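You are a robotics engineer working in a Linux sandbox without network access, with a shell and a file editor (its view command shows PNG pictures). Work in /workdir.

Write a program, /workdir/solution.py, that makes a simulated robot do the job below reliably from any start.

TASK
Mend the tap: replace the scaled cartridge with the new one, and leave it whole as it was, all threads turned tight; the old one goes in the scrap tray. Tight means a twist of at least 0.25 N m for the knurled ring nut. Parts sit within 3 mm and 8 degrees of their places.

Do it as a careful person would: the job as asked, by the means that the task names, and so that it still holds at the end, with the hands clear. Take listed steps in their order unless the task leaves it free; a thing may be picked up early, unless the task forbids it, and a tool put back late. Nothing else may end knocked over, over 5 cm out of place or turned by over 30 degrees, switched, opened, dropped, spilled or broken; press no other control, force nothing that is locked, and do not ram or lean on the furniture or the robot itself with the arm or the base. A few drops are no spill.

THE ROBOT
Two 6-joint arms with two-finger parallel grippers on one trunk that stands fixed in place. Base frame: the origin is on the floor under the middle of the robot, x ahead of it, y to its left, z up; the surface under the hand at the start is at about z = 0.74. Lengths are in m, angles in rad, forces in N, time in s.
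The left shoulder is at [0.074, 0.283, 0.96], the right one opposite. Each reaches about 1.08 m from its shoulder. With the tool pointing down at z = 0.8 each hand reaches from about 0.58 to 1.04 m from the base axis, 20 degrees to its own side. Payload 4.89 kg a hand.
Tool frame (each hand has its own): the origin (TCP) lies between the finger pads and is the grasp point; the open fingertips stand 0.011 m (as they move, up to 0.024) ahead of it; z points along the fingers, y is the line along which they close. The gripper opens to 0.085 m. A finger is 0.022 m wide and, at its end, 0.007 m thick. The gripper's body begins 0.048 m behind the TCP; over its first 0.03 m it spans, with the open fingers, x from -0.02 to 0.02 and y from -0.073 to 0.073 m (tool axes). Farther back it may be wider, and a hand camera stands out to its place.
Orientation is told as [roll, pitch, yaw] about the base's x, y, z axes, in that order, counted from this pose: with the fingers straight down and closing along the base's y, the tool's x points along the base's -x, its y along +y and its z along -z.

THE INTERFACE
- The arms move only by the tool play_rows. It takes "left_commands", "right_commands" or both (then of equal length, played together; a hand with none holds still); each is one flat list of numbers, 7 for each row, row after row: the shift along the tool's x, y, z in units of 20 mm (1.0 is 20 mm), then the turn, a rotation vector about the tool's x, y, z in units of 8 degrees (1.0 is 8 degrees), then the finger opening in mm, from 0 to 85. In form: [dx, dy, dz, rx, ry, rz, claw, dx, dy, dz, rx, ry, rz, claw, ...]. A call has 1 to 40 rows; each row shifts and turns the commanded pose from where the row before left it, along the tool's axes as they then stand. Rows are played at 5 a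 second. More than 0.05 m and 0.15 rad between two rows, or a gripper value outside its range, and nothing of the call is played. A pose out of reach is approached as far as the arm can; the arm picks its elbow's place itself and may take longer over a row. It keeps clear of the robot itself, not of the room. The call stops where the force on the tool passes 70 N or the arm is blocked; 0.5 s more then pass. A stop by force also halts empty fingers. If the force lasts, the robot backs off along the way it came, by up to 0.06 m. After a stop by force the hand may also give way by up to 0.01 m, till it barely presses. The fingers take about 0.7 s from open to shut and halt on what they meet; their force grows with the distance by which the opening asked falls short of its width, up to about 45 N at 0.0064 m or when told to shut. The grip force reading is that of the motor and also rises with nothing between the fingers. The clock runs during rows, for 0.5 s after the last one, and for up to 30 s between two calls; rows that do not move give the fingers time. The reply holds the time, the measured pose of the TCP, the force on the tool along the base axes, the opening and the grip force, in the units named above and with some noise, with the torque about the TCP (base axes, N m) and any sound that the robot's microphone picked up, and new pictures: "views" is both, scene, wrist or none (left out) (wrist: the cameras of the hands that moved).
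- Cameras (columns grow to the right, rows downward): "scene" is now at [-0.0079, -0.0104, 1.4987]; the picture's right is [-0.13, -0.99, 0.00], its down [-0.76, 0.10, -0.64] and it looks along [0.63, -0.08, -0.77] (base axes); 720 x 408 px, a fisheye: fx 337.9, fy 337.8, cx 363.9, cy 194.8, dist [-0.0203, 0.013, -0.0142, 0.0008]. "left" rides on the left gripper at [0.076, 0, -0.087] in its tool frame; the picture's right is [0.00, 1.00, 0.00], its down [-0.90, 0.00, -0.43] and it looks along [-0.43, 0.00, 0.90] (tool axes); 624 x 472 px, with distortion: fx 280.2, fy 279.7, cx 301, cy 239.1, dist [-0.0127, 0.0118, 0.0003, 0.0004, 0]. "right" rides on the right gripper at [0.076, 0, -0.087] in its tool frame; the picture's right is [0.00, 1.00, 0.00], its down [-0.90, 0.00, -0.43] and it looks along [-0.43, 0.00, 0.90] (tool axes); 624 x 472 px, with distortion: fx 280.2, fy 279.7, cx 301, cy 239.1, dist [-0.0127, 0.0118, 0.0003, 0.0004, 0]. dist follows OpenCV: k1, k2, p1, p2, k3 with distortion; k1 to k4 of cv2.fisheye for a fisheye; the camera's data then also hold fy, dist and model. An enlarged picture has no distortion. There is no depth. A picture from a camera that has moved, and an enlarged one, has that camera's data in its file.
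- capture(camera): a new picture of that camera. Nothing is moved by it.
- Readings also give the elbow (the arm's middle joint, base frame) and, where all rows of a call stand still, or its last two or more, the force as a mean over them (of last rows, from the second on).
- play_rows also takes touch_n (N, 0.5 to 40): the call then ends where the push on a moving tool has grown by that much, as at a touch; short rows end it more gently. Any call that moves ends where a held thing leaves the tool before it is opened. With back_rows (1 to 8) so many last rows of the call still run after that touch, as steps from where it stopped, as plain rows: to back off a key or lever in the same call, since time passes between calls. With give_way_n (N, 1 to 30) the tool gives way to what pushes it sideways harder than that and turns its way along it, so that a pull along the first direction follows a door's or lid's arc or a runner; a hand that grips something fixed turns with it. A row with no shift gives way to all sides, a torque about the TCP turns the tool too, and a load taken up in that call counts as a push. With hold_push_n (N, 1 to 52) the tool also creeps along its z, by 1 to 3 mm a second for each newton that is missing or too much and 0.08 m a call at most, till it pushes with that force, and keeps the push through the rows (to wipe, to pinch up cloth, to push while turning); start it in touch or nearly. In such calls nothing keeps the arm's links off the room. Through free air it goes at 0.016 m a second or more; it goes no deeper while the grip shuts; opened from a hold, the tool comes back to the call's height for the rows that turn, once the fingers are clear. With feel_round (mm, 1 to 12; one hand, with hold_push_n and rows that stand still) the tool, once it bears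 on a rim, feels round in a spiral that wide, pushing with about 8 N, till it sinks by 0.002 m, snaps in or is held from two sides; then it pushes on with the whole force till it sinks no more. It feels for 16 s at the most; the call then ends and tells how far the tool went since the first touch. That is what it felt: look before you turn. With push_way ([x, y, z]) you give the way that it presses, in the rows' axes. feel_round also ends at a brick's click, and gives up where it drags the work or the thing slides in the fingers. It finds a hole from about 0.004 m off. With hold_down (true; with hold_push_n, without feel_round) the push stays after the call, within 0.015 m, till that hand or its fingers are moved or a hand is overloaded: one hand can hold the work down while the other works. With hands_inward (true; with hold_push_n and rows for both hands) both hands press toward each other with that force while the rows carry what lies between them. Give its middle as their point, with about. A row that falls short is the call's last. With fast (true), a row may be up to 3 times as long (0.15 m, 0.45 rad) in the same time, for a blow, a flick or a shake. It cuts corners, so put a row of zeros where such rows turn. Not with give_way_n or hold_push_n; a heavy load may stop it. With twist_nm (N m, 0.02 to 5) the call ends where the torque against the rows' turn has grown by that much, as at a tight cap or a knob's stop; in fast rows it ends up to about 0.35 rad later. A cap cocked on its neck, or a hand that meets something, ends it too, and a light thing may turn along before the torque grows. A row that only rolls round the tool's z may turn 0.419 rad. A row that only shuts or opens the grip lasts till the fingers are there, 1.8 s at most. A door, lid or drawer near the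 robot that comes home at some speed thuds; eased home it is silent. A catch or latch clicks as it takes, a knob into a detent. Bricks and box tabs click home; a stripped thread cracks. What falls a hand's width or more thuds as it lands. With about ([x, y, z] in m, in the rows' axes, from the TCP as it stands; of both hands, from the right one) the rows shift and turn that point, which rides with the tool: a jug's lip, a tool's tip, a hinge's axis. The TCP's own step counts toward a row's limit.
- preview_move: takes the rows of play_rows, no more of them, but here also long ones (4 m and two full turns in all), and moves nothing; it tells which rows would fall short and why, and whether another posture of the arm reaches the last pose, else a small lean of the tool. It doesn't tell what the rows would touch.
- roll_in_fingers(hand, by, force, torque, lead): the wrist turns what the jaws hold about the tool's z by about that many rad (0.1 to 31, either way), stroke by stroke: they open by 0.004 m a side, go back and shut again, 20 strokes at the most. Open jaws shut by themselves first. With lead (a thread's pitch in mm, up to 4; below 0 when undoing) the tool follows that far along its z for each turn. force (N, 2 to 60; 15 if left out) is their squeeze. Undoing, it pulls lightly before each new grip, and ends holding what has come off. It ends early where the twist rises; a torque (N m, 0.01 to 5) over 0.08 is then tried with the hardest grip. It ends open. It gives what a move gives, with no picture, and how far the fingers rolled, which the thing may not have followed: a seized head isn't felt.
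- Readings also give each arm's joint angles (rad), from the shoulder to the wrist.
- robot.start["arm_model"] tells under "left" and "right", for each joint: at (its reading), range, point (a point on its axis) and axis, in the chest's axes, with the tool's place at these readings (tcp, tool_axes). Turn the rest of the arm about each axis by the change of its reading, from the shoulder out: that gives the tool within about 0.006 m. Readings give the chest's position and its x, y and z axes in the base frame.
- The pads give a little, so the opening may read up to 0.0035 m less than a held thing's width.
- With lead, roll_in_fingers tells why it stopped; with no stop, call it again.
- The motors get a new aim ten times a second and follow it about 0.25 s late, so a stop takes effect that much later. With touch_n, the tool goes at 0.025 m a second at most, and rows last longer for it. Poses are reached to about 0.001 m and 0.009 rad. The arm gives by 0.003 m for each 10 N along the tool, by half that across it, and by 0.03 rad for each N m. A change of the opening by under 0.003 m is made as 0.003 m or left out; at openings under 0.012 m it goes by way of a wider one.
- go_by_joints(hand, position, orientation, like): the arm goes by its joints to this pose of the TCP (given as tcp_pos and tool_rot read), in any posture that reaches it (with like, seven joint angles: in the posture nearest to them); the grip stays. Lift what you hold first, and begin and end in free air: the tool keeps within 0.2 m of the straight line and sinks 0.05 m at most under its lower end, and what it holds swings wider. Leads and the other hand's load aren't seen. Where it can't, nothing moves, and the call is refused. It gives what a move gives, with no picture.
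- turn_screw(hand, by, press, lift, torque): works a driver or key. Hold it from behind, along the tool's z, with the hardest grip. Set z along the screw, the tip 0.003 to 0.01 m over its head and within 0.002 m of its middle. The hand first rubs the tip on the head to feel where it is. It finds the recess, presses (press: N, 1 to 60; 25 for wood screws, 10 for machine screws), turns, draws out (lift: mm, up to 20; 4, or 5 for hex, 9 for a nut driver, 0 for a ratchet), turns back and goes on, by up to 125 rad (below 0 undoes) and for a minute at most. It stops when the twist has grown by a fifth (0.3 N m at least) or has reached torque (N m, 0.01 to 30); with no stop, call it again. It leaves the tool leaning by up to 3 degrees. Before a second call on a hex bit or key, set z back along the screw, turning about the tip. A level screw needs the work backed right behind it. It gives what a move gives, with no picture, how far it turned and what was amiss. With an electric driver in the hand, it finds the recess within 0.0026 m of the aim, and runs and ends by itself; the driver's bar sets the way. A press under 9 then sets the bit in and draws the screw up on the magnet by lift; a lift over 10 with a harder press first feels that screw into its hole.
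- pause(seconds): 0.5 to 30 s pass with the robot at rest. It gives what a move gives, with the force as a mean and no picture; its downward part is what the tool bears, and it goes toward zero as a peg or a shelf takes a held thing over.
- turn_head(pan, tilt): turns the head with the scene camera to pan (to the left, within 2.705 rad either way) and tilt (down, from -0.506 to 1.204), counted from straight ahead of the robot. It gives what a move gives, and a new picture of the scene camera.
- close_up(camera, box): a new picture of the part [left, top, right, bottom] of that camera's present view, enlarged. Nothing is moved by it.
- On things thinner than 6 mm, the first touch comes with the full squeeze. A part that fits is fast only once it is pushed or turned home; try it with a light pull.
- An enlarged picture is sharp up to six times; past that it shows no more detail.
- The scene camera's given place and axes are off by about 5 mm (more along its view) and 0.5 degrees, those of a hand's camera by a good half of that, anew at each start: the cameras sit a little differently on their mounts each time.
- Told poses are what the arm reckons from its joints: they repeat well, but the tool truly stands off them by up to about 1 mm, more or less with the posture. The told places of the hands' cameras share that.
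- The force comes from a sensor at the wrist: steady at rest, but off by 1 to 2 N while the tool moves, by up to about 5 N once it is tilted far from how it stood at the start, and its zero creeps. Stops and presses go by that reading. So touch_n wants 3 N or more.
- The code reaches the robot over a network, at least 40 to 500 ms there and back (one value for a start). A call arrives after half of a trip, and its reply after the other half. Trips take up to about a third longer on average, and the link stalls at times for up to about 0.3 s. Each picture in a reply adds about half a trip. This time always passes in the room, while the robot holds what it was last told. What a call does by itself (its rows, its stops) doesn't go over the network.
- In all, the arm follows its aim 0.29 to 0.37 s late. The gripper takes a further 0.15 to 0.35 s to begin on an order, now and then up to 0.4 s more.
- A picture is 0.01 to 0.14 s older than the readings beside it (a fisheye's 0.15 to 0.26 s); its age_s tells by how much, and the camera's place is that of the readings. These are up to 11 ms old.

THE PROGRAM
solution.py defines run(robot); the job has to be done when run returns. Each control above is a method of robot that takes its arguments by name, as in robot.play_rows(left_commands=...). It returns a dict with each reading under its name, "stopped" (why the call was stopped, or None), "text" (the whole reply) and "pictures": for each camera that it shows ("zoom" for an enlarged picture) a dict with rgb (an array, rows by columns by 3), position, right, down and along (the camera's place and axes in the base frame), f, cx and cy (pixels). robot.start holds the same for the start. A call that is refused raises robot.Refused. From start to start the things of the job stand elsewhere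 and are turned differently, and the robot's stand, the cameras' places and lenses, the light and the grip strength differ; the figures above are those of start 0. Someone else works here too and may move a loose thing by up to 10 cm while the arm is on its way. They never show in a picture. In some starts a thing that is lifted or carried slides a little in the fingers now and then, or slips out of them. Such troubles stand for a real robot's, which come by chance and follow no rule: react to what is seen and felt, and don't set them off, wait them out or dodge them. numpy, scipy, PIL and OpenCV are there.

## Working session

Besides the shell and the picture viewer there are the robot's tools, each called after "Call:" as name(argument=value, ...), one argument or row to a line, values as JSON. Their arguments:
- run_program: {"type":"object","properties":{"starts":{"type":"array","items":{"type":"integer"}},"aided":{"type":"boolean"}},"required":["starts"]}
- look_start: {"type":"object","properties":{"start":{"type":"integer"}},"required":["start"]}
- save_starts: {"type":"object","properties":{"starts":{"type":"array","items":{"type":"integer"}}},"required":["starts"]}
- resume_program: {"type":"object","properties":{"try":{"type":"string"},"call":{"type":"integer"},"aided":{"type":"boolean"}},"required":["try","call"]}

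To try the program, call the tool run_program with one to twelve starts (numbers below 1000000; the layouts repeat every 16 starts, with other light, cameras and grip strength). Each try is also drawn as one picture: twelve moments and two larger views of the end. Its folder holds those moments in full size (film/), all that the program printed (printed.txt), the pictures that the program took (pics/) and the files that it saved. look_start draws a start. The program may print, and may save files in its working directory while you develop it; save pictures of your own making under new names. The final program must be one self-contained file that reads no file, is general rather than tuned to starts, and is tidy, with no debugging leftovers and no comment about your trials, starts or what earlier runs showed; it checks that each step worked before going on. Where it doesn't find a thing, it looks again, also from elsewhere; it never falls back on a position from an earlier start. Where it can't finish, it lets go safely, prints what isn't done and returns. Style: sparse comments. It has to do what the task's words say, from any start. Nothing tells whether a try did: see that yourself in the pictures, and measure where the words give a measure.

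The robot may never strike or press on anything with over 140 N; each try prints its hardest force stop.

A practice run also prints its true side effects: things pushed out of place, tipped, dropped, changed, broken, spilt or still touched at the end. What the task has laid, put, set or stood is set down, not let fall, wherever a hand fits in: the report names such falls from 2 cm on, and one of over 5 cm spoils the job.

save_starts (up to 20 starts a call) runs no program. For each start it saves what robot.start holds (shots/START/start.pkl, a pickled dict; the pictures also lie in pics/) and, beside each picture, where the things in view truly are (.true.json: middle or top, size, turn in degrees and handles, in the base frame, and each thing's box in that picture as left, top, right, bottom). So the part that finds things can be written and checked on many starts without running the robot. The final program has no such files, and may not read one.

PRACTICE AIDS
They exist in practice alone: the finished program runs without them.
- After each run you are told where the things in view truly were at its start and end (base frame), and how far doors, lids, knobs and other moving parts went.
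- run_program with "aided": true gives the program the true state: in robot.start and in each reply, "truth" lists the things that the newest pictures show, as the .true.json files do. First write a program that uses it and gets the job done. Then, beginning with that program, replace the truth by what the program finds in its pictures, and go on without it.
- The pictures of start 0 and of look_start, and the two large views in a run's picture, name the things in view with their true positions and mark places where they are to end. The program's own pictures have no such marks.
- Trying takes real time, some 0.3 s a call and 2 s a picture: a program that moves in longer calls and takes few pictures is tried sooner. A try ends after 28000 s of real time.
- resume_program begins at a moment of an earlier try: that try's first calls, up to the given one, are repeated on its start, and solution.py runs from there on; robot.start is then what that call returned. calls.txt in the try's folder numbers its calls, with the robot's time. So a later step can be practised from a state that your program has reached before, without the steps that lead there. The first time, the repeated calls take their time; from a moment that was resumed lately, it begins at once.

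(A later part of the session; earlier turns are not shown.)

```bash
cd /workdir && sed -n 105,175p dev/src/4_bench.py; ls; ls tries 2>/dev/null | tail; cat dev/harness.py; cat dev/res.sh dev/lg.sh dev/sum.sh dev/state.py; cat tmp/pull.py
```

```text
    def cramp(gaps, least=0.0):
        """How tight a squeeze each pose is; infinite where it does not fit."""
        squeeze = (np.maximum(1 - gaps / 0.04, 0) ** 3).sum(1) + 20 * (gaps.min(1) < 0)
        return np.where(gaps.min(1) > least, squeeze, np.inf)

    def route(self, arm, goal):
        """The poses along the best way to the goal, or None if no way is clear."""
        step = 0.03 if arm.load else 0.045
        least = min(0.0, max(-0.02, self.gaps(arm, [arm.aim]).min() - MM))
        leave, arrive = ([[]] + [[pose + (z - pose.p[2]) * UP] for z in CRUISE if z > pose.p[2] + 0.01]
                         for pose in (arm.aim, goal))
        lowest, way = np.inf, None
        for first, last in product(leave, arrive):
            stops = [arm.aim, *first, *last, goal]
            rows, checked = ([pose for a, b in zip(stops, stops[1:]) for pose in arm.line(a, b, length)]
                             for length in (step, 0.015))
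            if len(rows) < lowest:
                cost = len(rows) + 4 * self.cramp(self.gaps(arm, checked), least).sum()
                if cost < lowest:
                    lowest, way = cost, rows
        return way

    def travel(self, arm, *goals):
        """Goes to the first of the goals to which a way is clear."""
        rows = next(filter(None, (self.route(arm, goal) for goal in goals)), None)
        if not rows:
            raise Setback(f'the {arm.name} arm finds no clear way')
        arm.follow(rows)

    def withdraw(self, arm):
        if norm(arm.aim.p - arm.rest.p) > 2 * MM:
            self.travel(arm, arm.rest)
            if not arm.load:
                arm.grip(OPEN)

    def visit(self, arm, goal):
        self.withdraw(arm.mate)
        self.travel(arm, goal)

    # Looking the table over

    def overview(self):
        for arm in self.arms:
            self.withdraw(arm)
        scene = View(self.robot.close_up(camera='scene', box=[170, 70, 560, 330])['pictures']['zoom'])
        views = [scene] + [arm.look(arm.pose(FINGERS.points), 1.0) for arm in self.arms]
        self.history.append(views)
        return views

    @staticmethod
    def by_colour(views, shape, colour, size, height, turns, floor=TABLE):
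        """The best fit of a shape at the patches of its colour, in whichever view shows it best."""
        likeness = sum(view.plan(np.exp(-(norm(view.tint - colour, axis=2) / (0.55 * norm(colour))) ** 2), height)
                       for view in views)
        likeness = ndimage.gaussian_filter(likeness, size / 4 / CELL) - ndimage.gaussian_filter(likeness, size / CELL)
        places = peaks(likeness * WORK_AREA, 0.4 * likeness[WORK_AREA].max(), 0.07, 3)
        return best(search([view], shape, [standing(p, floor, a) for a in turns], (0.036, 0.036, 0), 0.003, ON_TABLE)
                    for p in places for view in views if view.shows(p))

    @staticmethod
    def by_hands(views, shape, guesses, extent=0.036):
        """The pose as the hands' cameras see it, which is truer than from the head; else the first guess."""
        score, pose = best(search([view], shape, guesses, (extent, extent, 0), 0.003, ON_TABLE) for view in views[1:])
        pose = pose if score > 0.25 else guesses[0]
        return standing(pose.p, pose.p[2], pose.yaw)

    def find(self, thing, *signs):
        views = self.history[-1]
        score, pose = self.by_colour(views, thing.shape, *signs)
        for arm in self.arms:
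            if score < 0.25:
dev
pics
runs
shots
solution.py
start0
tmp


# ---- development harness: logs only; the program above never sees the truth ----
import pickle, sys, time, traceback
np.set_printoptions(precision=1, suppress=True, linewidth=220)
NAMES = {'tap': ('mixer tap', .023), 'lever': ('tap lever', .0315), 'dome': ('chrome dome', 0), 'ring nut': ('knurled ring nut', 0), 'old cartridge': ('scaled cartridge', .0016), 'new cartridge': ('new cartridge', .0016), 'scrap tray': ('scrap tray', 0)}
HOOK = globals().get('HOOK', lambda job, spy: None)
class Spy:
    def __init__(s, robot): s.r, s.start, s.Refused, s.W, s.log, s.n, s.t, s.ctx, s.job = robot, robot.start, robot.Refused, {}, [], 0, 0, [], None
    def say(s, *a): s.out.write(' '.join(map(str, (f'[{s.n} {s.t:.0f}s]', *a))) + '\n'); s.out.flush()
    def __getattr__(s, k):
        def call(**kw):
            r = getattr(s.r, k)(**kw); s.n += 1; s.t = r.get('time_s', s.t)
            for t in r.pop('truth', None) or []:
                if 'tilt' in t: s.W[t['name']] = dict(t, n=s.n)
            if k == 'close_up':
                a = s.job.arms[kw['camera'] == 'right']
                s.log.append(dict(n=s.n, ctx=list(s.ctx), cam=kw['camera'], pic={k: v for k, v in r['pictures']['zoom'].items() if k != 'rgb'}, jpg=cv2.imencode('.jpg', r['pictures']['zoom']['rgb'], [1, 96, cv2.IMWRITE_JPEG_SAMPLING_FACTOR, cv2.IMWRITE_JPEG_SAMPLING_FACTOR_444])[1] if s.ctx[-1:] != ['survey'] else None, truth=dict(s.W), hand=(a.pose.p, a.aim.R, a.opening), corr=(a.correction.p, a.correction.R), held=a.load and (a.load.name, a.held.p, a.held.R), stack=[p.name for p in s.job.stack], fits=[]))
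            extra = {k: v for k, v in r.items() if k == 'heard' or 'reach' in k or k == 'stopped' and v and 'asked' not in v}
            if extra: s.say('   !', extra)
            if 'feel_round' in kw: s.say('   feel', {k: v for k, v in r.items() if not k.startswith(('left_', 'right_', 'chest', 'head', 'text', 'pictures', 'time_s', 'stopped'))})
            if k == 'play_rows':
                h = 'left' if 'left_commands' in kw else 'right'
                s.rows.write(f"{s.n} {s.t} {'/'.join(s.ctx[-2:])} {h} n={len(kw[h+'_commands'])//7} claw={kw[h+'_commands'][6]:.0f} " + ' '.join(str(r[h+'_'+x]).replace(' ', '') for x in ('tcp_pos', 'tool_rot', 'wrist_force', 'moment', 'opening', 'gripper_force')) + f" other {r[('right' if h == 'left' else 'left') + '_wrist_force']} {str(r['stopped'])[:30]}\n"); s.rows.flush()
            return r
        return call
    def err(s, thing, pose):
        name, off = NAMES.get(thing.name, (0, 0)); t = s.W.get(name)
        if not t or pose is None: return ''
        a = (t['yaw'] - 90)*DEG
        if t['tilt'] > 25: return f"est {pose.p*1000} tilt {pose.tilt/DEG:.0f} true {t['centre']} {t['yaw']} {t['tilt']}"
        c = pose([off, 0, getattr(thing, 'height', 0)/2]) - t['centre']; c[2] = pose(thing.shape.edges[:, :3])[:, 2].min() - t['foot_top_z'][0]
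        return f"err {c*1000} yaw {wrap(pose.yaw - a)/DEG:.1f} tilt {pose.tilt/DEG:.1f}/{t['tilt']}" + ' (old truth)'*(t['n'] != s.log[-1]['n'])
def PP(p): return p and (p.p, p.R)
def snapshot(job, spy):
    things = {t.name: PP(t.pose) for t in (job.tap, job.tray, job.dish, job.leaflet, *job.parts)}
    arms = [dict(aim=PP(a.aim), claw=a.claw, load=a.load and a.load.name, held=PP(a.held), correction=PP(a.correction), f=a.f, middle=a.middle, size=a.size) for a in job.arms]
    spy.snaps[spy.n] = dict(things=things, arms=arms, stack=[p.name for p in job.stack], by=job.tap_seen_by and job.tap_seen_by.name, clutter=np.float16(job.from_clutter), history=len(job.history), step=spy.step)
def restore(spy, s, hist):
    spy.start = dict(spy.start, pictures={n: dict(f=a['f'], cx=a['middle'][0], cy=a['middle'][1], rgb=np.zeros((*a['size'][::-1], 3))) for n, a in zip(('left', 'right'), s['arms'])})
    job = Repair(spy); T = {t.name: t for t in (job.tap, job.tray, job.dish, job.leaflet, *job.parts)}
    for k, p in s['things'].items(): T[k].pose = p and Pose(*p)
    for arm, a in zip(job.arms, s['arms']):
        arm.aim, arm.claw, arm.load, arm.held, arm.correction = Pose(*a['aim']), a['claw'], T.get(a['load']), a['held'] and Pose(*a['held']), Pose(*a['correction'])
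    job.restack([T[n] for n in s['stack']]); job.tap_seen_by = s['by'] and job.arms[s['by'] == 'right']; job.from_clutter = np.float64(s['clutter'])
    job.history = [[View(dict(rgb=cv2.imdecode(im, 1), f=f, cx=m[0], cy=m[1], position=p, right=R[:, 0], down=R[:, 1], along=R[:, 2])) for im, f, m, p, R in h] for h in hist]
    steps = job.steps()[s['step']:][:globals().get('STEPS', 9)]; spy.step = s['step'] - 1
    def work():
        for step in steps:
            if not job.persist(*step[:2]): return print('Not done')
    job.work = work
    return job
def run(robot):
    spy = Spy(robot); spy.out = open('log.txt', 'w'); spy.rows = open('rows.txt', 'w'); G = run.__globals__
    spy.snaps, spy.step, spy.setbacks = {}, -1, 0
    if 'STATE' in G: import base64; spy.n, *st = pickle.loads(base64.b64decode(STATE))
    job = spy.job = restore(spy, *st) if 'STATE' in G else Repair(spy)
    raw = G['search']
    def search(*a, **k):
        r = spy.last = raw(*a, **k)
        if spy.log: spy.log[-1]['fits'].append((r[0], r[1].p, r[1].R))
        return r
    G['search'] = search
    def say(*a):
        spy.say('PRINT', *a); sys.stdout.write(' '.join(map(str, a)) + '\n'); spy.setbacks += 'Setback' in str(a[0])
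        if spy.setbacks > G.get('MOST', 3): raise KeyboardInterrupt
    G['print'] = say
    notes = dict(
        inspect=lambda r, arm, thing, *a: f'{r[0]:.2f} {spy.err(thing, r[1])}',
        look_for=lambda r, part, place: f'{np.round(place[:2]*1000)} {r[0]:.2f} ({spy.last[0]:.2f}) {spy.err(part, r[1])}',
        choose_grip=lambda r, *a: f'{r[0].name} {r[1].p*1000} yaw {r[1].yaw/DEG:.0f} tilt {r[1].tilt/DEG:.0f} {r[3]}' , hand_over=lambda r, *a: r.name,
        measure_tap=lambda r, arm: spy.err(job.tap, job.tap.pose) + f' at {job.tap.pose.p[:2]*1000} {job.tap.pose.yaw/DEG:.1f}',
        glance=lambda r, arm, thing, *a: f'{spy.last[0]:.2f} {spy.err(thing, spy.last[1])} off {(spy.last[1].p - thing.pose.p)*1000}',
        check_load=lambda r, arm: f'{spy.last[0]:.2f} seen {(arm.aim.inv*spy.last[1]).p*1000} {(arm.aim.inv*spy.last[1]).rotvec/DEG} held {arm.held.p*1000} {arm.held.rotvec/DEG} {spy.err(arm.load, arm.pose*arm.held)}',
        lower=lambda r, arm, *a: f'{r*1000:.1f} at {arm.pose.p*1000}', press=lambda r, *a: '', calibrate=lambda r: f'{spy.last[0]:.2f}',
        find=lambda r, thing, *a: f'{thing.pose.p[:2]*1000} {thing.pose.yaw/DEG:.0f}', tighten=lambda r, arm: f'{r} {arm.twist}', prove_seat=lambda r, arm, part: f'{(part.pose.p[2] - job.seat(part).p[2])*1000:.1f}', find_lug=lambda r, arm, part, *a: spy.err(part, part.pose), likely_places=lambda r, *a: [tuple(np.round(p[:2], 2).tolist()) for p in r])
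    def watch(o, name):
        f = getattr(o, name)
        def g(*a, **k):
            who = ' '.join(x.name for x in (o, *a) if isinstance(x, (Arm, Thing))); spy.ctx.append(name)
            spy.step += name == 'persist'
            if name in ('persist', 'offer', 'back_out', 'screw_on', 'hand_over', 'pick'): snapshot(job, spy)
            if name in ('take_off', 'scrap', 'fit', 'seek', 'offer', 'hand_over', 'screw_on'): spy.say('==', name, who)
            try: r = f(*a, **k)
            finally: spy.ctx.pop()
            if name in notes: spy.say('  ', name, who, notes[name](r, *a), f'z {o.pose.p[2]:.4f} F {o.push}' if name == 'press' else '')
            return r
        g.__name__ = name; setattr(o, name, g)
    for o in (job, *job.arms):
        for name in {*notes, 'persist', 'offer', 'take_off', 'scrap', 'fit', 'seek', 'survey', 'pick', 'hold_down', 'pull_off', 'unscrew', 'screw_on', 'tighten', 'prove_seat', 'push_home', 'hand_over', 'park', 'back_out'}:
            if hasattr(o, name): watch(o, name)
    try:
        (HOOK(job, spy) or job.work)()
    except KeyboardInterrupt: pass
    finally:
        pickle.dump((spy.snaps, [[(cv2.imencode('.jpg', v.rgb, [1, 97])[1], v.f, v.middle, v.camera.p, v.camera.R) for v in h] for h in job.history]), open('snaps.pkl', 'wb'))
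        import resource; spy.say('END cpu', round(time.process_time()), 'MB', resource.getrusage(0).ru_maxrss//1024); pickle.dump(spy.log, open('shots.pkl', 'wb'))
#!/bin/bash
cd /workdir; python dev/state.py $1 $2 > tmp/hook.py; echo -e "STEPS = ${3:-1}\nMOST = 4" >> tmp/hook.py; dev/build.sh tmp/hook.py
#!/bin/bash
grep -v "inspect .* tap\|calibrate" /workdir/runs/$1/log.txt | sed 's/  */ /g; s/\[ /[/g; s/ \]/]/g; s/; the commanded pose is now the measured one//' | cut -c1-${2:-170}
#!/bin/bash
# short digest of runs
for r in /workdir/runs/$1_*; do echo "-- $(basename $r)"; 
grep -E "PRINT|tighten|prove_seat|seek|feel |hand_over|'heard': '[^ps]" $r/log.txt | sed 's/  */ /g' | cut -c1-100 | tr '\n' ';'; echo
grep -A8 "== offer" $r/log.txt | grep " lower " | awk '{printf "%s ", $5}'; echo -n " | tw "; grep "screw_on/tighten" $r/rows.txt | grep "n=1 claw=0" | awk '{split($10,a,","); printf "%s ", a[3]}' | tr -d ']'; echo; done
import sys, pickle, base64
snaps, hist = pickle.load(open(f'/workdir/runs/{sys.argv[1]}/snaps.pkl', 'rb'))
if len(sys.argv) < 3: print(list(snaps)); sys.exit()
n = int(sys.argv[2]); s = snaps[n]
print('\nSTATE =', base64.b64encode(pickle.dumps((n, s, hist[:s['history']]))))

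MOST = 12
def HOOK(job, spy):
    rng = np.random.default_rng(int(spy.start['pictures']['scene']['rgb'].sum())); done = set()
    for name in ('pull_off', 'unscrew'):
        def f(arm, part, raw=getattr(job, name)):
            raw(arm, part)
            if part in done: return
            done.add(part); here, u = arm.aim, rng.random()
            if u < .4:
                spy.say('DROP out', part.name); arm.grip(arm.opening + .008); arm.glide(here + .012*UP); arm.grip(0)
                if part is not job.nut: raise Setback('slid off (hook)')
            elif u < .8:
                d = rng.choice({job.lever: [.006, .011, .015], job.dome: [.008, .014, .019], job.nut: [-.011, .012, .017], job.old: [.003, .005]}[part])
                z = job.seat(part).p[2] + part.hold + ENGAGED*(part is job.nut) + d
                spy.say('DROP slide', part.name, d); arm.grip(arm.opening + .008); arm.glide(here + (z - here.p[2])*UP, .003); arm.grip(0); arm.glide(here, .002)
        setattr(job, name, f)
```

```bash
cd /workdir && ls runs | tail -12; dev/lg.sh 057_start16 150 | head -60; python dev/state.py 057_start16; python dev/state.py 057_start17; cat dev/k0.py
```

```text
053_start87
053_start88
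054_start83
055_start83
056_start83
057_start16
057_start17
057_start19
057_start20
057_start21
057_start24
057_start27
[10 10s] find tap [771.8 61.8] 27 
[10 10s] find scrap tray [666.9 -241.8] -84 
[10 10s] find new cartridge [790.2 323.1] 14 
[10 10s] == take_off lever
[10 10s] choose_grip lever left [771.8 61.8 913.] yaw 27 tilt 0 0.02 
[15 30s] measure_tap left err [-0.5 -0. 0.] yaw 0.2 tilt 0.0/0 at [772.9 64.8] 26.2 
[15 30s] choose_grip lever left [772.9 64.8 913.2] yaw 26 tilt 0 0.02 
[22 45s] press right z 0.7954 F 14.6
[23 49s] ! {'heard': 'pop'}
[23 49s] DROP slide lever 0.011
[27 56s] ! {'stopped': 'stopped in row 4 (left hand): the held thing left the tool'}
[34 67s] PRINT Setback: the lever slipped out of the fingers
[42 76s] == seek lever
[42 76s] likely_places lever [(0.77, 0.06), (0.86, -0.03), (0.8, -0.04), (0.83, -0.13), (0.83, 0.32), (0.77, -0.01), (0.83, 0.03), (0.71, 0.03), (0.84
[50 95s] look_for lever [773. 65.] 0.00 (0.15) est [778.2 64.7 874.1] tilt 5 true [0.823, -0.032, 0.753] 100.0 177 
[61 132s] look_for lever [855. -30.] 0.37 (0.37) est [854.3 -25.4 766.] tilt 174 true [0.823, -0.032, 0.753] 100.0 177 
[61 132s] == take_off lever
[61 132s] choose_grip lever right [854.2 -25.3 764.5] yaw -19 tilt 6 0.008 
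[65 142s] inspect right lever 0.38 est [854.6 -25.4 767.2] tilt 175 true [0.823, -0.032, 0.753] 100.0 177 
[65 142s] choose_grip lever right [854.5 -25.3 765.7] yaw -20 tilt 5 0.008 
[69 151s] == hand_over right
[70 151s] check_load right 0.47 seen [-1.2 0.1 0.8] [-47.1 170.5 -1.4] held [-1.1 0.5 1.3] [-47.1 170.5 -1.4] est [858.6 -27.8 833.4] tilt 178 true [0
[75 163s] check_load right 0.45 seen [-1. 0.1 1.8] [-48.5 171.9 -0.9] held [-1.1 0.5 1.3] [-47.1 170.5 -1.4] est [559.1 19.5 1169.5] tilt 87 true [0.5
[77 168s] PRINT Setback: the hands met
[89 186s] == take_off lever
[89 186s] == hand_over right
[90 186s] check_load right 0.50 seen [-0.8 0.5 0.4] [-47. 170.6 -1.5] held [-1.1 0.5 1.3] [-47.1 170.5 -1.4] est [689. -410.8 1200.6] tilt 162 true [0
[95 199s] check_load right 0.41 seen [-0.9 -0.3 1.2] [-47.2 170.9 -1.6] held [-1.1 0.5 1.3] [-47.1 170.5 -1.4] est [559.5 19. 1168.6] tilt 87 true [0.
[97 204s] PRINT Setback: the hands met
[109 221s] == take_off lever
[109 221s] == hand_over right
[110 221s] check_load right 0.50 seen [-1. -0.4 0.8] [-47.8 170.5 -1.5] held [-1.1 0.5 1.3] [-47.1 170.5 -1.4] est [689.9 -411.7 1200.5] tilt 162 true
[115 235s] check_load right 0.45 seen [-1.5 -0.6 1.4] [-48.6 171.3 -1.2] held [-1.1 0.5 1.3] [-47.1 170.5 -1.4] est [559.7 19.1 1169.] tilt 87 true [0
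[117 240s] PRINT Setback: the hands met
[129 257s] == take_off lever
[129 257s] == hand_over right
[130 257s] check_load right 0.48 seen [0. -0.1 0.9] [-47.9 170.4 -1.5] held [-1.1 0.5 1.3] [-47.1 170.5 -1.4] est [690.1 -410.7 1200.9] tilt 162 true 
[135 270s] check_load right 0.46 seen [-1.4 0.1 2.4] [-48.7 171.6 -1.] held [-1.1 0.5 1.3] [-47.1 170.5 -1.4] est [558.6 18.8 1169.1] tilt 87 true [0.
[137 275s] PRINT Setback: the hands met
[149 292s] == take_off lever
[149 292s] == hand_over right
[150 292s] check_load right 0.49 seen [-0.7 0.4 0.2] [-48.1 170.5 -1.4] held [-1.1 0.5 1.3] [-47.1 170.5 -1.4] est [689.5 -411.1 1200.] tilt 162 true 
[155 306s] check_load right 0.46 seen [-1.6 -0. 2.] [-49. 171.9 -0.9] held [-1.1 0.5 1.3] [-47.1 170.5 -1.4] est [559.3 19.3 1168.9] tilt 87 true [0.5
[157 311s] PRINT Setback: the hands met
[169 328s] == take_off lever
[169 328s] == hand_over right
[170 328s] check_load right 0.50 seen [0. 0.5 0.6] [-47.3 170.4 -1.5] held [-1.1 0.5 1.3] [-47.1 170.5 -1.4] est [689.7 -410.4 1200.9] tilt 162 true [
[173 340s] check_load right 0.41 seen [-0.5 -0.1 0.5] [-47.3 170.9 -1.5] held [-1.1 0.5 1.3] [-47.1 170.5 -1.4] est [559.6 19.2 1169.1] tilt 87 true [
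[175 345s] PRINT Setback: the hands met
[187 363s] == take_off lever
[187 363s] == hand_over right
[188 363s] check_load right 0.48 seen [-0.1 0.8 1.2] [-47.8 170.6 -1.4] held [-1.1 0.5 1.3] [-47.1 170.5 -1.4] est [688.9 -410.8 1201.3] tilt 162 true
[193 377s] check_load right 0.42 seen [-1.6 -0.6 0.3] [-47.5 170.9 -1.5] held [-1.1 0.5 1.3] [-47.1 170.5 -1.4] est [560.2 19.3 1168.] tilt 87 true [0
[195 382s] PRINT Setback: the hands met
[207 399s] == take_off lever
[207 399s] == hand_over right
[208 399s] check_load right 0.49 seen [-0.4 0.2 1.1] [-47.5 170.8 -1.4] held [-1.1 0.5 1.3] [-47.1 170.5 -1.4] est [689.3 -411.4 1201.1] tilt 162 true
[213 412s] check_load right 0.41 seen [-0.9 -0.3 0.1] [-47.9 171.1 -1.3] held [-1.1 0.5 1.3] [-47.1 170.5 -1.4] est [559.8 19.6 1168.7] tilt 87 true [
[215 418s] PRINT Setback: the hands met
[227 435s] == take_off lever
[0, 10, 34, 61, 69, 77, 89, 97, 109, 117, 129, 137, 149, 157, 169, 175, 187, 195, 207, 215, 227, 234]
[0, 9, 34, 62, 71, 79, 90, 98, 110, 117, 129, 137, 149, 157, 169, 177, 189, 197, 209, 217, 229, 237]
import sys, pickle, glob; sys.path[:0] = ['/workdir/tmp', '/workdir/dev']
from tools import *
open('/workdir/tmp/sol0.py', 'w').write(''.join(open(f).read() for f in sorted(glob.glob('/workdir/dev/src/[1-9]*.py'))))
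import sol0 as S
from sol0 import *
def shots(run):
    return [dict(s, run=run) for s in pickle.load(open(f'/workdir/runs/{run}/shots.pkl', 'rb')) if s.get('jpg') is not None]
def view(s):
    return View(dict(s['pic'], rgb=cv2.imdecode(s['jpg'], 1)), Pose(*s['corr']) if s['cam'] != 'scene' else Pose())
def history(run):
    snaps, hist = pickle.load(open(f'/workdir/runs/{run}/snaps.pkl', 'rb'))
    return snaps, [[View(dict(rgb=cv2.imdecode(im, 1), f=f, cx=m[0], cy=m[1], position=p, right=R[:, 0], down=R[:, 1], along=R[:, 2])) for im, f, m, p, R in h] for h in hist]
def fit(i, n=420): return cv2.resize(i, None, fx=n/max(i.shape), fy=n/max(i.shape), interpolation=cv2.INTER_AREA)
def job_at(run, n):
    snaps, hist = history(run); s = snaps[n]
    class R:
        class Refused(Exception): pass
        start = pickle.load(open('/workdir/shots/0/start.pkl', 'rb'))
    job = Repair(R); T = {t.name: t for t in (job.tap, job.tray, job.dish, job.leaflet, *job.parts)}
    for k, p in s['things'].items(): T[k].pose = p and Pose(*p)
    for arm, a in zip(job.arms, s['arms']):
        arm.aim, arm.claw, arm.load, arm.held, arm.correction = Pose(*a['aim']), a['claw'], T.get(a['load']), a['held'] and Pose(*a['held']), Pose(*a['correction']); arm.pose = arm.aim
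    job.restack([T[n] for n in s['stack']]); job.from_clutter = np.float64(s['clutter']); job.history = hist[:s['history']]
    return job
```

```bash
cd /workdir && dev/lg.sh 057_start17 150 | head -50; grep -l "hand_over" runs/*/log.txt | while read f; do echo $f $(grep -A3 "== hand_over" $f | grep -E "check_load|PRINT|hand_over " | sed 's/  */ /g' | cut -c1-90 | head -4 | tr '\n' ';'); done | tail -30 | cut -c1-330
```

```text
[9 8s] find tap [834.4 9.6] 4 
[9 8s] find scrap tray [778.2 -270.1] -67 
[9 8s] find new cartridge [829.5 229.9] 14 
[9 8s] == take_off lever
[9 8s] choose_grip lever left [834.4 9.6 912.6] yaw 4 tilt 0 0.02 
[14 23s] measure_tap left err [-0.4 0.4 0.] yaw -0.3 tilt 0.0/0 at [834.7 10.9] 3.7 
[14 23s] choose_grip lever left [834.7 10.9 913.2] yaw 4 tilt 0 0.02 
[23 39s] press right z 0.7956 F 18.3
[24 43s] ! {'heard': 'pop'}
[24 43s] DROP slide lever 0.011
[25 44s] ! {'heard': 'thud'}
[34 59s] PRINT Setback: the lever slipped out of the fingers
[43 68s] == seek lever
[43 68s] likely_places lever [(0.83, 0.01), (0.93, -0.09), (0.92, -0.03), (0.93, 0.24), (0.93, -0.22), (0.9, 0.02), (0.87, 0.07), (0.87, -0.05), (0.8,
[52 89s] look_for lever [835. 11.] 0.00 (0.15) est [832.1 2.1 902.7] tilt 155 true [0.915, -0.063, 0.78] 14.0 140 
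[62 124s] look_for lever [925. -95.] 0.39 (0.39) est [924.6 -97.3 772.3] tilt 142 true [0.915, -0.063, 0.78] 14.0 140 
[62 124s] == take_off lever
[62 124s] choose_grip lever right [924.5 -96.3 771.2] yaw -73 tilt 38 0.02 
[67 143s] inspect right lever 0.42 est [924.5 -97.7 772.] tilt 142 true [0.915, -0.063, 0.78] 14.0 140 
[67 143s] choose_grip lever right [924.4 -96.8 770.8] yaw -73 tilt 38 0.02 
[71 153s] == hand_over right
[72 153s] check_load right 0.48 seen [-1. 0.2 2.3] [0.1 -179.3 -0.1] held [-0. 0. 1.5] [0. -180. 0.] est [929.1 -138.7 825.2] tilt 143 true [0.919, -0
[77 166s] check_load right 0.55 seen [-1.2 -0.2 2.4] [-0.6 -179.2 -0.] held [-0. 0. 1.5] [0. -180. 0.] est [559.1 18.6 1169.9] tilt 90 true [0.569, 0.
[79 171s] PRINT Setback: the hands met
[90 187s] == take_off lever
[90 187s] == hand_over right
[91 187s] check_load right 0.51 seen [-1.1 -0. 2.7] [-0.3 -178.6 0.] held [-0. 0. 1.5] [0. -180. 0.] est [689.7 -410. 1201.5] tilt 165 true [0.678, -0
[96 200s] check_load right 0.55 seen [-0.9 0.2 1.8] [-0.9 -178.9 -0.1] held [-0. 0. 1.5] [0. -180. 0.] est [559.3 19.4 1170.4] tilt 90 true [0.569, 0.
[98 205s] PRINT Setback: the hands met
[110 222s] == take_off lever
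[110 222s] == hand_over right
[111 222s] check_load right 0.52 seen [-0.8 -0.3 2.9] [0. -178.8 -0.] held [-0. 0. 1.5] [0. -180. 0.] est [690.4 -410.1 1201.9] tilt 165 true [0.678, 
[115 234s] check_load right 0.54 seen [-1.7 -0.1 2.] [-0.9 -178.9 -0.] held [-0. 0. 1.5] [0. -180. 0.] est [558.8 18.8 1169.7] tilt 90 true [0.569, 0.
[117 239s] PRINT Setback: the hands met
[129 256s] == take_off lever
[129 256s] == hand_over right
[130 256s] check_load right 0.52 seen [-1.7 -0.2 2.] [-0.2 -178.8 -0.] held [-0. 0. 1.5] [0. -180. 0.] est [690.3 -410.3 1201.] tilt 165 true [0.678, 
[135 271s] check_load right 0.53 seen [-2. 0.1 1.9] [-0.9 -178.9 -0.1] held [-0. 0. 1.5] [0. -180. 0.] est [558.9 19.4 1169.6] tilt 90 true [0.569, 0.
[137 276s] PRINT Setback: the hands met
[149 293s] == take_off lever
[149 293s] == hand_over right
[150 293s] check_load right 0.52 seen [-1.1 0.3 2.8] [-0.2 -178.9 -0.1] held [-0. 0. 1.5] [0. -180. 0.] est [689.5 -409.7 1202.] tilt 165 true [0.677,
[155 306s] check_load right 0.51 seen [-1.2 -0.7 0.7] [-0.3 -179.7 0.] held [-0. 0. 1.5] [0. -180. 0.] est [559.9 18.7 1169.5] tilt 90 true [0.57, 0.0
[157 310s] PRINT Setback: the hands met
[169 328s] == take_off lever
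[169 328s] == hand_over right
[170 328s] check_load right 0.53 seen [-1.4 -0.1 2.4] [-0.5 -179.3 0.] held [-0. 0. 1.5] [0. -180. 0.] est [690.1 -410. 1201.4] tilt 165 true [0.678, 
[175 340s] check_load right 0.53 seen [-1.7 -0.7 1.1] [-1. -179. -0.] held [-0. 0. 1.5] [0. -180. 0.] est [560. 19.3 1170.] tilt 90 true [0.57, 0.031,
[177 345s] PRINT Setback: the hands met
[189 362s] == take_off lever
runs/033_start39/log.txt [470 1002s] == hand_over left;[471 1002s] check_load left 0.40 seen [-0.9 0.3 1.3] [ 0.6 -179.5 0.2] held [0. 0. 1.5] [ ;[476 1013s] check_load left 0.43 seen [-1.6 0.4 1.4] [ 0.2 177.5 -0.2] held [0. 0. 1.5] [ ;[485 1035s] hand_over left right ;
runs/036_start62/log.txt [211 417s] == hand_over left;[212 417s] check_load left 0.57 seen [ 3.6 -0.3 5.7] [ 101.1 -101.1 -41.3] held [5.6 0. 5.;[216 430s] check_load left 0.59 seen [3.5 0.5 5.9] [ 100.4 -100.5 -42.1] held [5.6 0. 5.6];[225 448s] hand_over left right ;
runs/036_start65/log.txt [61 116s] == hand_over left;[62 116s] check_load left 0.49 seen [-0.8 -0.2 1.5] [ -0.2 -178.5 -0.1] held [ 0. -0. 1.5];[67 125s] check_load left 0.49 seen [-0.5 0.3 1.1] [ -0.2 -178.1 -0. ] held [ 0. -0. 1.5] ;[76 144s] hand_over left right ;
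runs/036_start67/log.txt [59 121s] == hand_over left;[60 121s] check_load left 0.41 seen [-0.8 12.8 -8.6] [ 86.7 10.7 -10.1] held [-0.6 12.4 -8;[65 132s] check_load left 0.37 seen [ 1.4 12.8 -9.8] [ 86.3 15. -15.2] held [ 1. 12.3 -10.;[67 136s] PRINT Setback: the hands met;
runs/036_start69/log.txt [61 112s] == hand_over left;[62 112s] check_load left 0.51 seen [-0. -0.4 0.7] [ -0.3 -179.8 0.1] held [0. 0. 1.5] [ 0;[67 123s] check_load left 0.46 seen [-0.4 0.4 1.9] [ 0.6 -179.1 0.1] held [0. 0. 1.5] [ 0.;[76 141s] hand_over left right ;
runs/036_start71/log.txt [63 141s] == hand_over left;[64 141s] check_load left 0.49 seen [-0.6 -0.1 -0. ] [ -0.3 -179.8 0.3] held [-0. -0. 1.5];[66 148s] PRINT Setback: the lever slipped out of the fingers;
runs/036_start72/log.txt [58 119s] == hand_over left;[59 119s] check_load left 0.26 seen [-6.1 12.5 9.9] [ 86.9 50.2 -61.4] held [-6.4 12.3 10.;[64 129s] check_load left 0.32 seen [-6.5 12.5 15.1] [ 84.1 54.2 -64.4] held [-6.1 12.4 14;[66 134s] PRINT Setback: the hands met;
runs/037_start48/log.txt [234 450s] == hand_over left;[235 450s] check_load left 0.43 seen [-8.7 1.1 -6.5] [-110.8 31.1 -108.6] held [-10. 0. -8;[239 461s] check_load left 0.37 seen [-9.2 1.2 -6.2] [-111.4 31.2 -108.1] held [-8.8 1. -6;[248 478s] hand_over left right ;
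runs/037_start49/log.txt [294 543s] == hand_over left;[295 543s] check_load left 0.21 seen [-10.2 0.9 -11.2] [-123.5 18.8 -112.9] held [-10. 0. ;[300 553s] check_load left 0.36 seen [-6.6 1. -9. ] [-131.1 20. -105. ] held [-7.2 1. -9.3;[309 571s] hand_over left right ;
runs/037_start51/log.txt [256 515s] == hand_over left;[257 515s] check_load left 0.44 seen [-8.9 0.2 -8. ] [-105.6 37.5 -103.9] held [-10. 0. -8;[262 527s] check_load left 0.39 seen [-8.9 0.8 -7.1] [-105.2 37.4 -104.2] held [-10. 0. -8;[270 543s] hand_over left right ;
runs/037_start52/log.txt [110 224s] == hand_over left;[111 224s] check_load left 0.45 seen [-9.8 -0.1 -9.4] [ 0. 89.7 -0. ] held [-10. 0. -8.1] ;[116 237s] check_load left 0.47 seen [-11. 0.5 -8.6] [-0. 90.4 -0. ] held [-10. 0. -8.1] [;[125 254s] hand_over left right ;
runs/037_start53/log.txt [269 542s] == hand_over left;[270 542s] check_load left 0.36 seen [ -7.4 -0.9 -10.9] [113.7 29.1 109.1] held [ -7.1 -0.;[274 554s] check_load left 0.46 seen [-9.1 -0.2 -9. ] [111.6 28.5 110.9] held [-9.1 -0.7 -;[282 570s] hand_over left right ;
runs/037_start54/log.txt [261 472s] == hand_over left;[262 472s] check_load left 0.44 seen [-8.9 -0.7 -8. ] [100.5 44.1 98.4] held [-10. 0. -8.3;[267 484s] check_load left 0.42 seen [-8.8 -0.2 -8.2] [100.1 43.9 98.7] held [-10. 0. -8.3;[276 500s] hand_over left right ;
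runs/037_start55/log.txt [242 492s] == hand_over left;[243 492s] check_load left 0.46 seen [-9.1 -0.1 -8.6] [99.9 43.6 99.1] held [-10. 0. -8.4];[248 505s] check_load left 0.44 seen [-8.9 -0.4 -8.6] [99.5 43.4 99.4] held [-10. 0. -8.4];[257 523s] hand_over left right ;
runs/037_start56/log.txt [254 522s] == hand_over left;[255 522s] check_load left 0.40 seen [-8.9 0.1 -8.4] [-102.4 41.8 -100.3] held [-10. 0. -8;[259 534s] check_load left 0.42 seen [-10.3 -0.4 -7.6] [-102.7 41.9 -100.1] held [-10. 0. ;[268 552s] hand_over left right ;
runs/038_start67/log.txt [60 113s] == hand_over left;[61 113s] check_load left 0.37 seen [-1.5 0.1 -8.2] [63.5 74.7 60.7] held [-1.8 -0.1 -8.6];[66 123s] check_load left 0.36 seen [-2.8 0.5 -7.5] [63.4 73.9 60.8] held [-1.8 -0.1 -8.6];[75 139s] hand_over left right ;
runs/039_start72/log.txt [75 146s] == hand_over left;[76 146s] check_load left 0.37 seen [-2.1 0.6 -9.3] [63. 74.9 60.5] held [-2. 0. -8.] [61.;[81 157s] check_load left 0.40 seen [-1.8 0.3 -8.9] [62.9 74.4 60.1] held [-2. 0. -8.] [61;[90 177s] hand_over left right ;
runs/040_start63/log.txt [59 114s] == hand_over right;[60 114s] check_load right 0.34 seen [45.2 -0.2 -0.2] [ 0.4 -179.3 -0. ] held [45. 0. -0.5;[65 125s] check_load right 0.33 seen [47.7 0.2 -2.1] [ -0.2 179.9 0. ] held [47.6 -0.1 -1.;[74 142s] hand_over right left ;
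runs/041_start64/log.txt [72 150s] == hand_over left;[73 150s] check_load left 0.50 seen [-47.2 0.1 -1.6] [179.8 -0.3 7.8] held [-46.5 0. -0. ];[78 160s] check_load left 0.50 seen [-45.6 0.2 -0.6] [179.7 -0.6 7.1] held [-46.5 0. -0. ];[87 181s] hand_over left right ;
runs/043_start71/log.txt [64 139s] == hand_over left;[65 139s] check_load left 0.48 seen [-1. -0.1 0.9] [ -0.2 179.7 -0.4] held [0. 0. 1.5] [ 0;[66 146s] PRINT Setback: the lever slipped out of the fingers;
runs/045_start37/log.txt [404 786s] == hand_over left;[405 786s] check_load left 0.40 seen [ 0.3 -0.6 8.8] [ 0. 178.4 -0.1] held [-0.2 0.4 8.4] ;[409 796s] check_load left 0.57 seen [-1.2 0.4 10.3] [ 0. 178. 0.] held [-1.5 -0.1 10.8] [;[418 817s] hand_over left right ;
runs/046_start36/log.txt [73 150s] == hand_over left;[74 150s] check_load left 0.53 seen [-1.9 0.5 -7.9] [101.2 100.1 38.5] held [-2.1 0.3 -7.7;[78 160s] check_load left 0.54 seen [-2.1 0.8 -7.3] [101.9 100.3 37.7] held [-2.1 0.3 -7.7;[87 177s] hand_over left right ;
runs/048_start43/log.txt [80 213s] == hand_over right;[81 213s] check_load right 0.48 seen [ 24.8 -0.6 -96.7] [ -0.7 -88.6 -0.1] held [ 24.8 0.3;[85 226s] check_load right 0.46 seen [ 27.8 -0.3 -95.1] [ -0.7 -91.6 0. ] held [ 27.6 -0.8;[94 249s] hand_over right left ;
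runs/050_start40/log.txt [378 735s] == hand_over right;[379 735s] check_load right 0.57 seen [-20.7 -0.3 -6.5] [-0. 90.6 -0. ] held [-20. 0. -8.1;[384 744s] check_load right 0.47 seen [-21. -0.4 -6.4] [-0. 90.7 -0. ] held [-20. 0. -8.1];[393 762s] hand_over right left ;
runs/057_start16/log.txt [69 151s] == hand_over right;[70 151s] check_load right 0.47 seen [-1.2 0.1 0.8] [-47.1 170.5 -1.4] held [-1.1 0.5 1.3];[75 163s] check_load right 0.45 seen [-1. 0.1 1.8] [-48.5 171.9 -0.9] held [-1.1 0.5 1.3] ;[77 168s] PRINT Setback: the hands met;
runs/057_start17/log.txt [71 153s] == hand_over right;[72 153s] check_load right 0.48 seen [-1. 0.2 2.3] [ 0.1 -179.3 -0.1] held [-0. 0. 1.5] [ ;[77 166s] check_load right 0.55 seen [-1.2 -0.2 2.4] [ -0.6 -179.2 -0. ] held [-0. 0. 1.5];[79 171s] PRINT Setback: the hands met;
runs/057_start19/log.txt [70 134s] == hand_over left;[71 134s] check_load left 0.41 seen [-1.8 0.1 -8.5] [ 0.6 94.5 -0.1] held [-2. -0. -7.9] [;[75 143s] check_load left 0.44 seen [-2.2 0.3 -8.2] [ 0.4 94.3 0.4] held [-2. -0. -7.9] [ ;[83 158s] hand_over left right ;
runs/057_start20/log.txt [125 236s] == hand_over left;[126 236s] check_load left 0.30 seen [49.8 0.2 0.9] [ 0.3 -176. 0.2] held [50.2 -0. 0.5] [;[131 247s] check_load left 0.28 seen [44.6 0.1 3. ] [ 0.3 -173.8 0.2] held [44.9 0.2 3.5] ;[140 264s] hand_over left right ;
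runs/057_start27/log.txt [138 281s] == hand_over right;[139 281s] check_load right 0.51 seen [-68.9 1.2 40.9] [-174.8 1.6 42.2] held [-66.7 0. 42;[144 295s] check_load right 0.55 seen [-70.8 0.4 39.2] [175.9 -0.6 -37.9] held [-71. 0.9 3;[153 318s] hand_over right left ;
```

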